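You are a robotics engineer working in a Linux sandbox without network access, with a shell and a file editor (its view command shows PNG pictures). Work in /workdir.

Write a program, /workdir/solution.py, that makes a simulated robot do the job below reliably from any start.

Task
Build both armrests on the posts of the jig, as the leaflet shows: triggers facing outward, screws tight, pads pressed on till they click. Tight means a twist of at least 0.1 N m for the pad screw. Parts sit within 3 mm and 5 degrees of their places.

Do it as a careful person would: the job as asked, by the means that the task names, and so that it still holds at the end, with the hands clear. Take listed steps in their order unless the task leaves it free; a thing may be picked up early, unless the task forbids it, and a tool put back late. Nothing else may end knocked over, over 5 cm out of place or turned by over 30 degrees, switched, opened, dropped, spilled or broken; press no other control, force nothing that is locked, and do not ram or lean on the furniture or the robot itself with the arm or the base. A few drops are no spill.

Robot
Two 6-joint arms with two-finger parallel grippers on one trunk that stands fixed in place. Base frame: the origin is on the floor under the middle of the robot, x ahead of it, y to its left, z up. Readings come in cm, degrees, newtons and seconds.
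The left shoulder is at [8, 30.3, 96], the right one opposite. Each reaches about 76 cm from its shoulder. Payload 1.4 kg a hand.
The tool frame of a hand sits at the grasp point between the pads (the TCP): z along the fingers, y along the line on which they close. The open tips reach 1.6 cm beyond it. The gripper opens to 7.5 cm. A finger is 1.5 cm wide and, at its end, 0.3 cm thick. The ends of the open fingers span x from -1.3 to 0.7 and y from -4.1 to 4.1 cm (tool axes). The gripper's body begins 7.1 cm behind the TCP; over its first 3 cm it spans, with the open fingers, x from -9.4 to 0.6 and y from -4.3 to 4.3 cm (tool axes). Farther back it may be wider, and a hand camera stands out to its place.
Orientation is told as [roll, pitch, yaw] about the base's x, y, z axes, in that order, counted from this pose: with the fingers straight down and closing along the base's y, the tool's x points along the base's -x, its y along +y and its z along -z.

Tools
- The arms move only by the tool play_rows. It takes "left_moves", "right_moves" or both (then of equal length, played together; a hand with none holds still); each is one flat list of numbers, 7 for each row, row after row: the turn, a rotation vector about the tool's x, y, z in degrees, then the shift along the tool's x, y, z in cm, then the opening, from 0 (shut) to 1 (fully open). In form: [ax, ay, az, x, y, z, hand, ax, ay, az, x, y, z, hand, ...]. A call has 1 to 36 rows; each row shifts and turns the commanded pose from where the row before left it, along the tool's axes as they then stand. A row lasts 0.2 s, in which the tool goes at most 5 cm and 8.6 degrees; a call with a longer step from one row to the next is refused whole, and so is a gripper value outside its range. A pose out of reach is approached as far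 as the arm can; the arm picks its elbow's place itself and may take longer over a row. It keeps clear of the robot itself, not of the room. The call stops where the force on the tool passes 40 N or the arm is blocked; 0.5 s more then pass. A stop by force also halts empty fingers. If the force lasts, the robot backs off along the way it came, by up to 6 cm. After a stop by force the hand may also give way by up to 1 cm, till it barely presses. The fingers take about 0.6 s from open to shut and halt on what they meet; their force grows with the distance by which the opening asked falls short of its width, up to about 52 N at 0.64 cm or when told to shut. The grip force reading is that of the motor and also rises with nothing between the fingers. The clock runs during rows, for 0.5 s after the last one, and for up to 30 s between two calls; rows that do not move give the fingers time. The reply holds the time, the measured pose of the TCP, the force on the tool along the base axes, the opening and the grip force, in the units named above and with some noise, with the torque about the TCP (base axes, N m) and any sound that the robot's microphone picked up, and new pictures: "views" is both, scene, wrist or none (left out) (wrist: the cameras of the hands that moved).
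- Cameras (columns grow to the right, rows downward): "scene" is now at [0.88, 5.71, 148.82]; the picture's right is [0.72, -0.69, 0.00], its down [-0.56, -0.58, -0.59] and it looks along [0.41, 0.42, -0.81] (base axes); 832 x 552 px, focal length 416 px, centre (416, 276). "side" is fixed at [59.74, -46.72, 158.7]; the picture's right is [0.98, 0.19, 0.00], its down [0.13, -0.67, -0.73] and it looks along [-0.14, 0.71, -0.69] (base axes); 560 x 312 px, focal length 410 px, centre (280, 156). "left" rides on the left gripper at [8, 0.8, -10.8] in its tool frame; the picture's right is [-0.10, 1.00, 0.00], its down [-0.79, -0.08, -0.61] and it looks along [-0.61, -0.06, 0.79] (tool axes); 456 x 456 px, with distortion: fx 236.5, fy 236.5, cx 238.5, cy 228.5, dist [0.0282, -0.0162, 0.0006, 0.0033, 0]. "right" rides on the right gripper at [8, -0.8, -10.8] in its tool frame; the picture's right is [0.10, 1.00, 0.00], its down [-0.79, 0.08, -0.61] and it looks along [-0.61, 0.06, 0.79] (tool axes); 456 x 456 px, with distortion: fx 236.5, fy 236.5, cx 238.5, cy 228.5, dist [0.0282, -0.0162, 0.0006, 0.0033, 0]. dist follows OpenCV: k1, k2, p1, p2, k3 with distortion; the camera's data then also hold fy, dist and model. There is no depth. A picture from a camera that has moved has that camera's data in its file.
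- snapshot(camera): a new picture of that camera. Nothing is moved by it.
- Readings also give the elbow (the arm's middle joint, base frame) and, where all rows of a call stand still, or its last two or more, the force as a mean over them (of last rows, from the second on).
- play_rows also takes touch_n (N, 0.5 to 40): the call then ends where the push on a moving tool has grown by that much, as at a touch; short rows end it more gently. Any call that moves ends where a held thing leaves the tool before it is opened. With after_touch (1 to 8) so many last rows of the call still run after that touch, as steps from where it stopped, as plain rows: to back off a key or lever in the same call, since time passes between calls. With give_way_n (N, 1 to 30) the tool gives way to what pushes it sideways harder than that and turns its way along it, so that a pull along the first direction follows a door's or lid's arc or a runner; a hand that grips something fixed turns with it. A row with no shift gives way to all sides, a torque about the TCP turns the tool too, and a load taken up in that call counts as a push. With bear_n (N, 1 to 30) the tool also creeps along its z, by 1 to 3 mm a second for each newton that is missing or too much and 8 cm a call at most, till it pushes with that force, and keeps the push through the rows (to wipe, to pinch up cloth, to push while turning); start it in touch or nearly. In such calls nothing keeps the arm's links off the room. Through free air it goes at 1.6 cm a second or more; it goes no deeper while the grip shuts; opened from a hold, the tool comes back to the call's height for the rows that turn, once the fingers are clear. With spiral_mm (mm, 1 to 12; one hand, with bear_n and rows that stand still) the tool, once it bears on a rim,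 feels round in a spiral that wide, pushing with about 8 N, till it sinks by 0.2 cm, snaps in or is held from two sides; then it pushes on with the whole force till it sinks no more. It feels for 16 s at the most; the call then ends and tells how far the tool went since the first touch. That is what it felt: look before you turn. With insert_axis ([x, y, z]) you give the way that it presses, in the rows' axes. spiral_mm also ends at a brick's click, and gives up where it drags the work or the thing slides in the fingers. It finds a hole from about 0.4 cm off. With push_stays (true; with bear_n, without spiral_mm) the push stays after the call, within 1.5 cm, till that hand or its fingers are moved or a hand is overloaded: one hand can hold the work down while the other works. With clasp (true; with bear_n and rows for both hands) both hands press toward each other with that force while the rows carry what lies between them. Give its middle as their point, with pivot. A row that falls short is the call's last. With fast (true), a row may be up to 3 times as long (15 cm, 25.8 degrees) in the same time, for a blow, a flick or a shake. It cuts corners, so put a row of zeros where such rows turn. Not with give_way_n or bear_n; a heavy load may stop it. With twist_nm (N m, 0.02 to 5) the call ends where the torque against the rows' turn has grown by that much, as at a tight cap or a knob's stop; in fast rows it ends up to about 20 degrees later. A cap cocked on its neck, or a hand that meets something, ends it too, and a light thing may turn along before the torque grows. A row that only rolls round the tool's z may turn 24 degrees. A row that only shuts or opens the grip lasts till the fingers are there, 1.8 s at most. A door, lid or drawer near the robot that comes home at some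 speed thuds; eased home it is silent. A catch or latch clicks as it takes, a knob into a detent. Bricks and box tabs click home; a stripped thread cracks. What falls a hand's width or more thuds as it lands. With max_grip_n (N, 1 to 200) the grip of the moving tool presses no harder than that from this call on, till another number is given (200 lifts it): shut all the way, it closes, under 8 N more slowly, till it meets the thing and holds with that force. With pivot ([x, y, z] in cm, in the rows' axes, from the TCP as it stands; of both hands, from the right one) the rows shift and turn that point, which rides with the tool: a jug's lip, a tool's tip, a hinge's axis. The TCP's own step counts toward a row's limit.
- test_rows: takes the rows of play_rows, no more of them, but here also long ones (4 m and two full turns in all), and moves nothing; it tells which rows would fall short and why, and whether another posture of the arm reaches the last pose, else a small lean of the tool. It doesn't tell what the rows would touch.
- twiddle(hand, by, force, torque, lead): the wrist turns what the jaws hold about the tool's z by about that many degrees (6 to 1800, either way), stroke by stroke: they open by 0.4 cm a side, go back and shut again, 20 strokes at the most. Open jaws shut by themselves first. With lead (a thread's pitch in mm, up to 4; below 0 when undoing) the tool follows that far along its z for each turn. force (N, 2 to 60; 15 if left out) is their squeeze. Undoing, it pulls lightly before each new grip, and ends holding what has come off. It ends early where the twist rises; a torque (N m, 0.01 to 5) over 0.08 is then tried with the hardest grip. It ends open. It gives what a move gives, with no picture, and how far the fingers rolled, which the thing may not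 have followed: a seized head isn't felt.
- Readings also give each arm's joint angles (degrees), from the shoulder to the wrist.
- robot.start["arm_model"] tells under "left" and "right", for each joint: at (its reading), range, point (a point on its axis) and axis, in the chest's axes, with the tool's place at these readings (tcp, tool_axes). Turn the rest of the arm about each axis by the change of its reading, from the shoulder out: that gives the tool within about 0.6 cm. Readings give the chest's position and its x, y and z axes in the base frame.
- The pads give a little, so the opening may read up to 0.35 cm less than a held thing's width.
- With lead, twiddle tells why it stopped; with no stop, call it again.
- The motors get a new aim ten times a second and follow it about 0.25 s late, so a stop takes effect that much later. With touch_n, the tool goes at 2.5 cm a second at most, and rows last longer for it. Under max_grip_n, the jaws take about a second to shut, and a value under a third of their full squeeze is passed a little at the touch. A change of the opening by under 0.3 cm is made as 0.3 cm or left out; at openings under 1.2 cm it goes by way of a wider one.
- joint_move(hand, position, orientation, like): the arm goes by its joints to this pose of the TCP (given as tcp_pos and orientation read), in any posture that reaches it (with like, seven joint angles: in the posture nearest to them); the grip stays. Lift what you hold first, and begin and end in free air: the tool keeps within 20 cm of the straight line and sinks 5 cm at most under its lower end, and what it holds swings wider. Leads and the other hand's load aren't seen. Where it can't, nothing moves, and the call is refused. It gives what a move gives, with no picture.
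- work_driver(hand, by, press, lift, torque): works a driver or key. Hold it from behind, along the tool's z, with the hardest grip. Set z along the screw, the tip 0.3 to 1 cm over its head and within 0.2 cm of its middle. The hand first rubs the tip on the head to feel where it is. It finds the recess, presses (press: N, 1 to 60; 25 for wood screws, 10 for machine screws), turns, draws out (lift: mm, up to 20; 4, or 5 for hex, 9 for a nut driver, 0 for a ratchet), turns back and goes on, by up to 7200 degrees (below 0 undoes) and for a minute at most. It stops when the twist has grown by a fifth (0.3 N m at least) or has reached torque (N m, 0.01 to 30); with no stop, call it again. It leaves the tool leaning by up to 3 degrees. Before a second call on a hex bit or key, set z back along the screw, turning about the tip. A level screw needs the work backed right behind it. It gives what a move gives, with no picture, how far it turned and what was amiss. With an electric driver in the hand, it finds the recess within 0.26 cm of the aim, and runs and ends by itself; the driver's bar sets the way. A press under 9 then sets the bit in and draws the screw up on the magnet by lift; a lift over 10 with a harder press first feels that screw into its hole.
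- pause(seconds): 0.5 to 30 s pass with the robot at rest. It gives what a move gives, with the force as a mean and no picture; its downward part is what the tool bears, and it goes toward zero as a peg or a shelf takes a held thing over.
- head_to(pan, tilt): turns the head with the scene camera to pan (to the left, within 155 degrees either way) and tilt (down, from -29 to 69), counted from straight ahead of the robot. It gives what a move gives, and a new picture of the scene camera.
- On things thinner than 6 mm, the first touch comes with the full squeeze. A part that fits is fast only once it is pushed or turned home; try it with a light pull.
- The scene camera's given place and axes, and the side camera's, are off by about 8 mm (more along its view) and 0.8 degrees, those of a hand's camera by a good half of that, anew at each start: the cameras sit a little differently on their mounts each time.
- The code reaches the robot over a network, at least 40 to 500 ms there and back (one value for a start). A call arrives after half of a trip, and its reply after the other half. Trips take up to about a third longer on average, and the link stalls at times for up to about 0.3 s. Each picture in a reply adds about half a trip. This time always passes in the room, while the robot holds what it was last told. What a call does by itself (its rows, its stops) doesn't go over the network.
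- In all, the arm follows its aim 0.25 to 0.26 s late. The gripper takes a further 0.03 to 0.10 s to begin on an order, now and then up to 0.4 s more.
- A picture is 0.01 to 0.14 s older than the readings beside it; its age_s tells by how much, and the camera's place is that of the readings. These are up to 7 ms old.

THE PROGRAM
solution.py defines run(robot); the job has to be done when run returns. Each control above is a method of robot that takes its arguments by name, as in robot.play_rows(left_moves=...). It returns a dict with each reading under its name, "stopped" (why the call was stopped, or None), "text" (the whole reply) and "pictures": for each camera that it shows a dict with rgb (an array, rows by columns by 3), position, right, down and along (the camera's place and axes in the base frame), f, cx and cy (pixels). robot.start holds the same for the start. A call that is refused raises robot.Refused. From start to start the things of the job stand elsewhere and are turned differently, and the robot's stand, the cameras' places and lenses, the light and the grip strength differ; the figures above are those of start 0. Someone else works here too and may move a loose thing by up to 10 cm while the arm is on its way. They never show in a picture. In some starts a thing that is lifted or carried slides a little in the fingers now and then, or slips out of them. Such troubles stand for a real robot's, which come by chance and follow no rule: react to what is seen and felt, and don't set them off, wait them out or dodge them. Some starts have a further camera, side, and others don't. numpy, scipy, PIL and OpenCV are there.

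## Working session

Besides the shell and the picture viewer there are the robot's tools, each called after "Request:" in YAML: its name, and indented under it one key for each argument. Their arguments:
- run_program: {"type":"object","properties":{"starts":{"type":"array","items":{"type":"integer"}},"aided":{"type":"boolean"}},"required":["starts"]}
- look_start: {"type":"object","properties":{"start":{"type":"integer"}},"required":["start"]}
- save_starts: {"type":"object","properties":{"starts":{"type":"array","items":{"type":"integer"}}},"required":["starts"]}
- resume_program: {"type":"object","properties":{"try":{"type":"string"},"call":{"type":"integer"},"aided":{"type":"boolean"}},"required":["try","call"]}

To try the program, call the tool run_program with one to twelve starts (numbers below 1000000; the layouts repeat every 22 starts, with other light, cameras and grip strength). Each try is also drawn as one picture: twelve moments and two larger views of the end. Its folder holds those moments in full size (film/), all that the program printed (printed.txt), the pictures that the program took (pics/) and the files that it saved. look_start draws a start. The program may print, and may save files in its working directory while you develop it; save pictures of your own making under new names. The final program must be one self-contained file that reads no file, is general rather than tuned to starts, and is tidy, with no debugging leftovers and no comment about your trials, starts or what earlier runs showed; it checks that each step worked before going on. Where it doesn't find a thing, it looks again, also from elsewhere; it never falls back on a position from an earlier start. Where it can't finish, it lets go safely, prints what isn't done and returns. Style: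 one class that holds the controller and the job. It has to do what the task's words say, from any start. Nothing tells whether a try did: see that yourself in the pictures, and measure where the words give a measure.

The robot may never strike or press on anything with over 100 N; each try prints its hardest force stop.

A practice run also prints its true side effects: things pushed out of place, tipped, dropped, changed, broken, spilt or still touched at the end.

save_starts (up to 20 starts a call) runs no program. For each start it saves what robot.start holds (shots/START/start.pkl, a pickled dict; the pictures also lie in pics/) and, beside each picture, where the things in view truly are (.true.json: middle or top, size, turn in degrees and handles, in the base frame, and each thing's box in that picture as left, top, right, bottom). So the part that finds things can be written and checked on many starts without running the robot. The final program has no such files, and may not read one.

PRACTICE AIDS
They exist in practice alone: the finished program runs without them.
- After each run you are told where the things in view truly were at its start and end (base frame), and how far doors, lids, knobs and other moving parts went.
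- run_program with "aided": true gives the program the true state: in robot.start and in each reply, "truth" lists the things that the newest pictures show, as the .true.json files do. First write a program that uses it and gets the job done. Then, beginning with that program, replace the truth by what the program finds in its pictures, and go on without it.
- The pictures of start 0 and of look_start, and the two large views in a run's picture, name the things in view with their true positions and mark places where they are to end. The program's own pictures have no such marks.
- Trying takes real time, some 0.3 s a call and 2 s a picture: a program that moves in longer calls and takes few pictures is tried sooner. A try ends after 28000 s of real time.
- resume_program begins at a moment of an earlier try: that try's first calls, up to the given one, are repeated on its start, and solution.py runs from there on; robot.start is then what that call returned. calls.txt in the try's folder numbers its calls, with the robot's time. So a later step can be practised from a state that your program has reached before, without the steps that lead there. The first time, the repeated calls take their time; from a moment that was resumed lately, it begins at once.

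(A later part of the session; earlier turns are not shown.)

View /tmp/v.png

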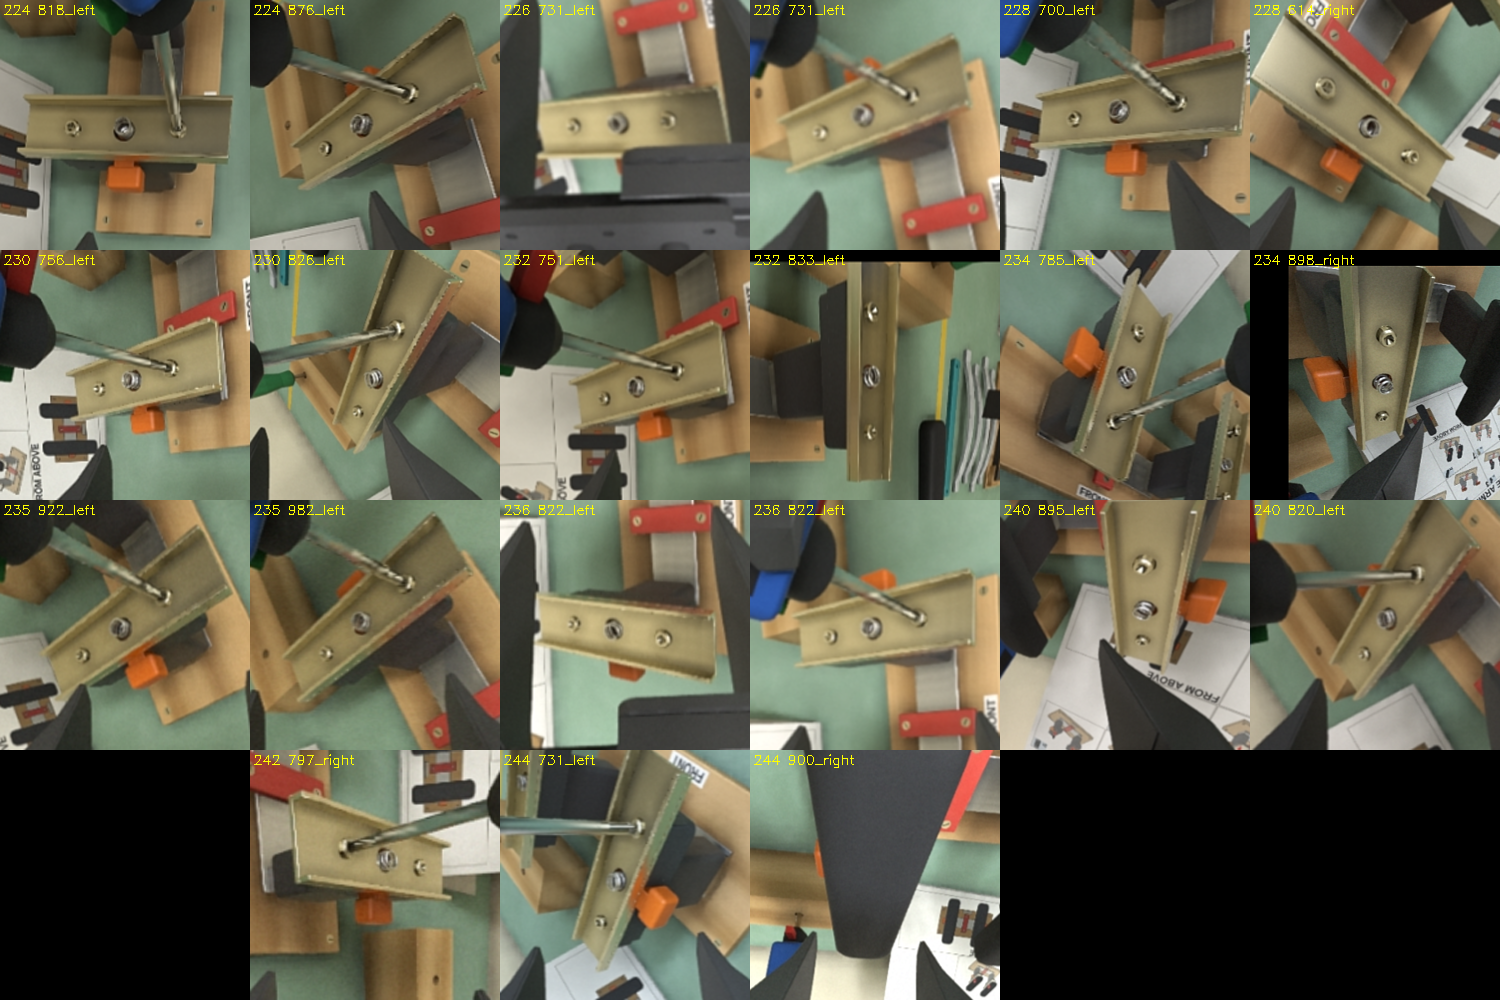

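View /tmp/e.png

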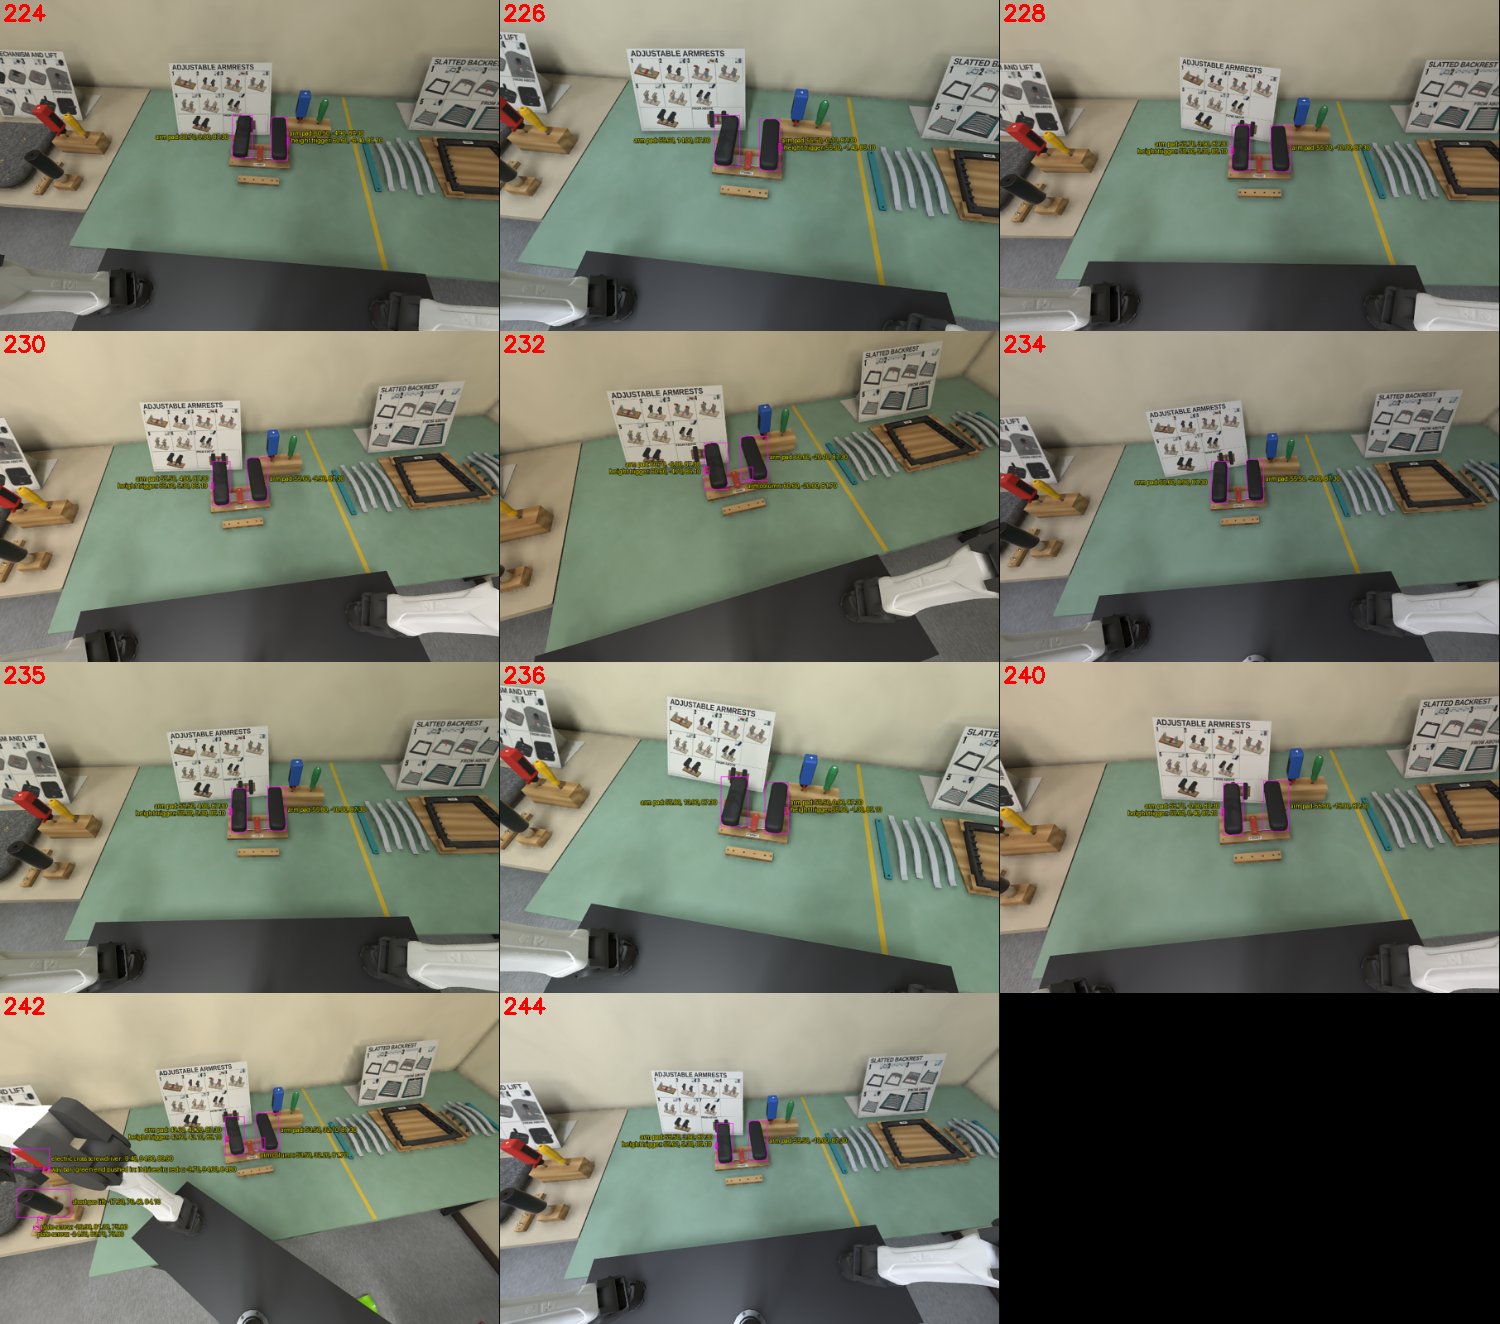

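```bash
cd /workdir; python3 - <<'E'
from ed import *
sub('f_job.py',"""            if self.slide_down(arm, seat) < 1.5:
                break
""","""            try:
                if self.slide_down(arm, seat) < 1.5:
                    break
            except Trouble:
                # With half of its shaft in the holder, the driver slides home by itself.
                if arm.held and self.miss(arm, seat)[2] < seat.part.mouth / 2:
                    break
                raise
""")
sub('g_main.py',"Put away what the hands hold and take them clear; failing that, open them where they are.","Put away what the hands hold and take them clear.")
E
python3 mk.py && python3 lint.py; diff final_v18.py final.py; cat > x25.py <<'E'
D.set_up();D.survey()
screws=[(post,hole) for post in D.posts for hole in holes(post)]
arm=D.draw_driver([[seat.host.pose@seat.offset for seat in D.seats('bit',*s)] for s in screws])
plain=D.line
def line(arm,goal,**k):
    if k.get('step')==0.3 and arm.held is D.driver and D.driver.pose[2,3]-TABLE-0.6<3.0:
        D.note('INJECT',D.driver.pose[2,3]-TABLE-0.6,D.joints(arm));raise Trouble('injected')
    return plain(arm,goal,**k)
D.line=line
D.stow_driver(arm)
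D.park(*D.arms.values())
D.tell('driver',D.driver.pose[:3,3])
E
echo '{"real":540,"troubles":4,"exp":"x25.py"}' > dev.json; cp stub_dev.py solution.py
```

```text
2839 lines
attrs never read ['boxes']
longest 151
2658,2659c2658,2665
<             if self.slide_down(arm, seat) < 1.5:
<                 break
---
>             try:
>                 if self.slide_down(arm, seat) < 1.5:
>                     break
>             except Trouble:
>                 # With half of its shaft in the holder, the driver slides home by itself.
>                 if arm.held and self.miss(arm, seat)[2] < seat.part.mouth / 2:
>                     break
>                 raise
2821c2827
<         """Put away what the hands hold and take them clear; failing that, open them where they are."""
---
>         """Put away what the hands hold and take them clear."""
```

Request:
run_program:
  starts: [238]
  aided: true

```text
start 238: the program ran to its end; ended at 214 s after 69 calls; force stops 0; side effects: none; picture: runs/103_start238/film.png
truly, at the start (base frame, cm): arm column middle [42.8, 54.7, 78.2], turned -59.0 degrees; height trigger middle [27.1, 40.0, 74.8], turned 83.0 degrees; trigger spring middle [24.6, 48.5, 74.9], turned -162.0 degrees; pad plate middle [35.4, 57.8, 74.5], turned -49.0 degrees; arm column middle [61.9, 29.3, 78.2], turned -139.0 degrees; height trigger middle [51.9, 12.4, 74.8], turned 131.0 degrees; trigger spring middle [51.4, 21.3, 74.9], turned -9.0 degrees; pad plate middle [67.9, 17.9, 74.5], turned -40.0 degrees; arm pad middle [19.0, 68.9, 75.4], turned 148.0 degrees; pad screw middle [20.8, 33.7, 74.4], turned 34.0 degrees; pad screw middle [52.1, 6.1, 74.4], turned 134.0 degrees; arm pad middle [64.1, -0.5, 75.4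], turned -57.0 degrees; electric cross screwdriver middle [69.8, 36.2, 89.9], turned -45.0 degrees; way bar (green end pushed in: it drives in; red: o middle [69.5, 35.9, 84.8], slid to 0.5 (shut -0.5, open 0.5)
truly, at the end (base frame, cm): arm column middle [42.8, 54.7, 78.2], turned -59.0 degrees; height trigger middle [27.1, 40.0, 74.8], turned 83.0 degrees; trigger spring middle [24.6, 48.5, 74.9], turned -162.0 degrees; pad plate middle [35.4, 57.8, 74.5], turned -49.0 degrees; arm column middle [61.9, 29.3, 78.2], turned -139.0 degrees; height trigger middle [51.9, 12.4, 74.8], turned 131.0 degrees; trigger spring middle [51.4, 21.3, 74.9], turned -9.0 degrees; pad plate middle [67.9, 17.9, 74.5], turned -40.0 degrees; arm pad middle [19.0, 68.9, 75.4], turned 148.0 degrees; pad screw middle [20.8, 33.7, 74.4], turned 34.0 degrees; pad screw middle [52.1, 6.1, 74.4], turned 134.0 degrees; arm pad middle [64.1, -0.5, 75.4], turned -57.0 degrees; short gas lift middle [-17.6, 76.4, 84.1], turned -45.0 degrees; cross screwdriver middle [-3.4, 88.9, 84.1], turned -45.0 degrees; electric cross screwdriver middle [-9.4, 94.9, 89.9], turned -45.0 degrees
truly, parts that move: way bar (green end pushed in: it drives in; red: o slides from -5 (shut) to 5 (open) mm: 5 at the start, 5 to 5 on the way, 5 at the end; electric cross screwdriver shaft turns from 0 (shut) to 360 (open) degrees: 0 at the start, -0.1 to 0 on the way, -0.1 at the end
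```

```bash
cd /workdir; cp final_v18.py solution.py; cut -c1-220 runs/103_start238/notes.txt | tail -22; cat > ver2.py <<'E'
import glob,json,numpy as np,cv2
def crops(s,p,lo,hi,n,half,el):
    F=sorted([f for f in glob.glob('runs/102_start%d/pics/*.json'%s) if 'left' in f or 'right' in f],key=lambda f:int(f.split('/')[-1].split('_')[0]))
    c=np.r_[p,86.1];got=[]
    for f in F:
        k=int(f.split('/')[-1].split('_')[0])
        if not lo<=k<=hi: continue
        j=json.load(open(f));e=np.array(j['position']);R=np.array([j['right'],j['down'],j['along']]);q=R@(c-e);u=q[:2]/q[2]*j['f']+[j['cx'],j['cy']];d=np.linalg.norm(e-c)
        if d>30 or (e-c)[2]/d<el or q[2]<5 or u.min()<40 or u.max()>416: continue
        got.append((f,u,int(half*j['f']/q[2])))
    out=[]
    for i in np.linspace(0,len(got)-1,n).astype(int):
        f,u,h=got[i];im=cv2.imread(f[:-4]+'png')
        crop=cv2.resize(cv2.warpAffine(im,np.array([[1,0,h-u[0]],[0,1,h-u[1]]]),(2*h,2*h)),(250,250),interpolation=cv2.INTER_CUBIC)
        cv2.putText(crop,'%d %s'%(s,f.split('/')[-1][:-5]),(3,14),0,.45,(0,255,255),1);out.append(crop)
    return np.hstack(out)
cv2.imwrite('/tmp/w.png',np.vstack([crops(242,(43.6,42.1),690,850,6,7,.4),crops(244,(55.6,-10),680,800,6,7,.4),crops(240,(55.6,-1),680,830,6,6,.4),crops(240,(55.6,-15),680,830,6,6,.4)]))
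E
python3 ver2.py
```

```text
50   settle [0.35 -0.09 0.48 -0.51 -0.58 0.25] [2.99 53 51 27 129 28]
53 measured [184 0.95 0.00 0.00 0.00 0.00 0.00 0.00] [-0.02 -0.01 0.03 0.14 0.62 0.22] [0.07 -0.05 0.11 -0.03 -0.05 -0.02] [0.00 0.00 0.00 0.00 0.00 0.00] [0.00 1.00]
53 hover [-0.05 -0.06 6.54] [0.04 0.29 -0.40]
53   settle [0.10 0.07 0.37 0.18 -0.24 0.40] [2.99 53 51 27 129 28]
54   settle [0.10 -0.03 0.18 -0.04 -0.16 0.39] [2.99 53 50 27 129 28]
55   settle [0.04 -0.03 -0.09 -0.03 0.10 0.39] [2.99 53 50 28 129 28]
57 measured [183 0.97 0.00 0.00 0.00 0.00 0.00 0.00] [0.01 -0.00 -0.04 -0.11 -0.31 -0.01] [0.02 0.01 0.03 -0.06 0.01 0.03] [0.00 0.00 0.00 0.00 0.00 0.00] [0.00 1.00]
57 hover [0.18 -0.07 7.00] [0.04 -0.35 -0.25]
58   probe 1.23 0.63 0 [-0.11 0.05] 0.87
59   probe 1.23 0.90 0.20 [-0.15 0.02] 0.87
60   probe 1.23 1.11 0.40 [-0.57 0.04] 0.87
60 probed [0.07 0.09 5.89] [0.00 0.00]
61   slid [0.16 -0.07 5.30] [-1.8, -0.9, -3.0]
62   slid [0.15 -0.08 4.22] [-1.3, 0.1, -4.3]
63   slid [0.14 -0.05 3.45] [-2.7, 0.7, -3.9]
64   slid [0.12 -0.07 2.97] [-5.7, 0.8, -5.0]
65   slid [0.12 -0.10 2.33] [-0.7, -0.2, -4.1]
65 INJECT 2.37 [3.02 54 59 18 129 28]
65 stowed [0.12 -0.10 2.33]
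69 TRUTH driver []
69 GAVEUP
69 END t=214 real=151 cpu=12Traceback (most recent call last):
  File "/workdir/ver2.py", line 17, in <module>
    cv2.imwrite('/tmp/w.png',np.vstack([crops(242,(43.6,42.1),690,850,6,7,.4),crops(244,(55.6,-10),680,800,6,7,.4),crops(240,(55.6,-1),680,830,6,6,.4),crops(240,(55.6,-15),680,830,6,6,.4)]))
                                        ~~~~~^^^^^^^^^^^^^^^^^^^^^^^^^^^^^^^^
  File "/workdir/ver2.py", line 13, in crops
    f,u,h=got[i];im=cv2.imread(f[:-4]+'png')
          ~~~^^^
IndexError: list index out of range
```

View /tmp/w.png

```text
The path /tmp/w.png does not exist. Please provide a valid path.
```

```bash
cd /workdir; sed -i 's/crops(242,(43.6,42.1),690,850,6,7,.4)/crops(242,(43.6,42.1),520,960,6,7,.25)/; s/if d>30 or/if d>38 or/' ver2.py; python3 ver2.py
```

```text
(no output)
```

View /tmp/w.png

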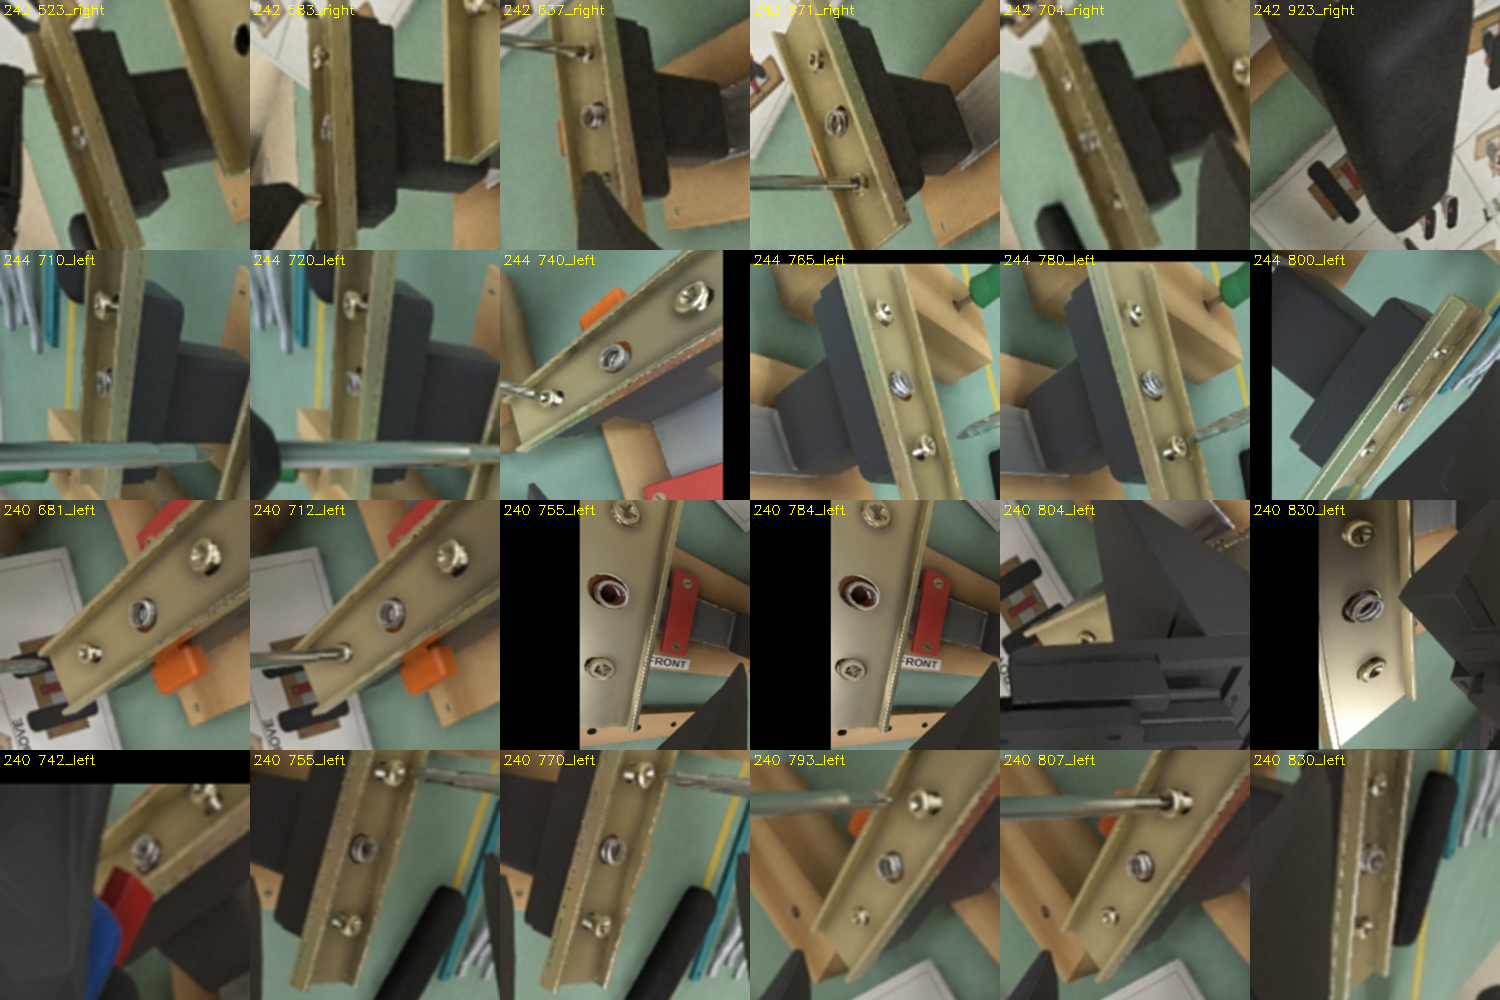

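View /workdir/runs/103_start238/film.png

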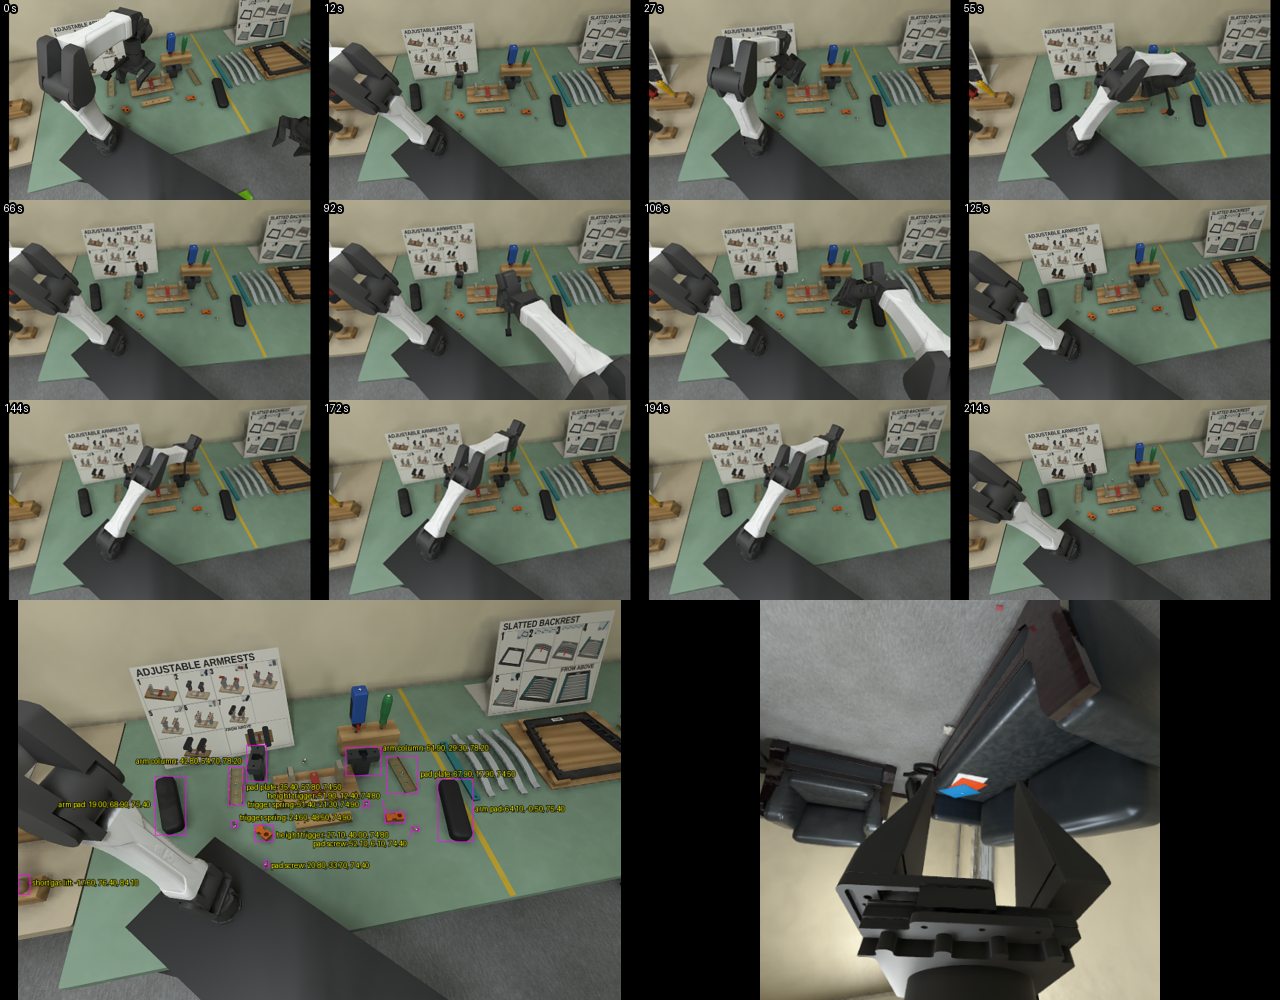

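```bash
cd /workdir; cp final.py final_v19.py; cp final.py solution.py; diff final_v18.py solution.py; grep -n "self.note\|checkpoint\|open(\|pickle\|truth\|/workdir" solution.py; grep -n "^import\|^from\|^class\|^def run" solution.py; mkdir -p /tmp/iso && cp solution.py /tmp/iso && cd /tmp/iso && python3 -c "import solution; print(solution.run)"
```

```text
2658,2659c2658,2665
<             if self.slide_down(arm, seat) < 1.5:
<                 break
---
>             try:
>                 if self.slide_down(arm, seat) < 1.5:
>                     break
>             except Trouble:
>                 # With half of its shaft in the holder, the driver slides home by itself.
>                 if arm.held and self.miss(arm, seat)[2] < seat.part.mouth / 2:
>                     break
>                 raise
2821c2827
<         """Put away what the hands hold and take them clear; failing that, open them where they are."""
---
>         """Put away what the hands hold and take them clear."""
7:import itertools
8:from functools import partial
10:import cv2
11:import numpy as np
12:from scipy.ndimage import median_filter
13:from scipy.optimize import least_squares
14:from scipy.spatial import ConvexHull
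15:from scipy.spatial.transform import Rotation
18:class Record:
276:class Trouble(Exception):
1037:class ArmrestBuilder:
2837:def run(robot):
<function run at 0x7fb63bb65da0>
```

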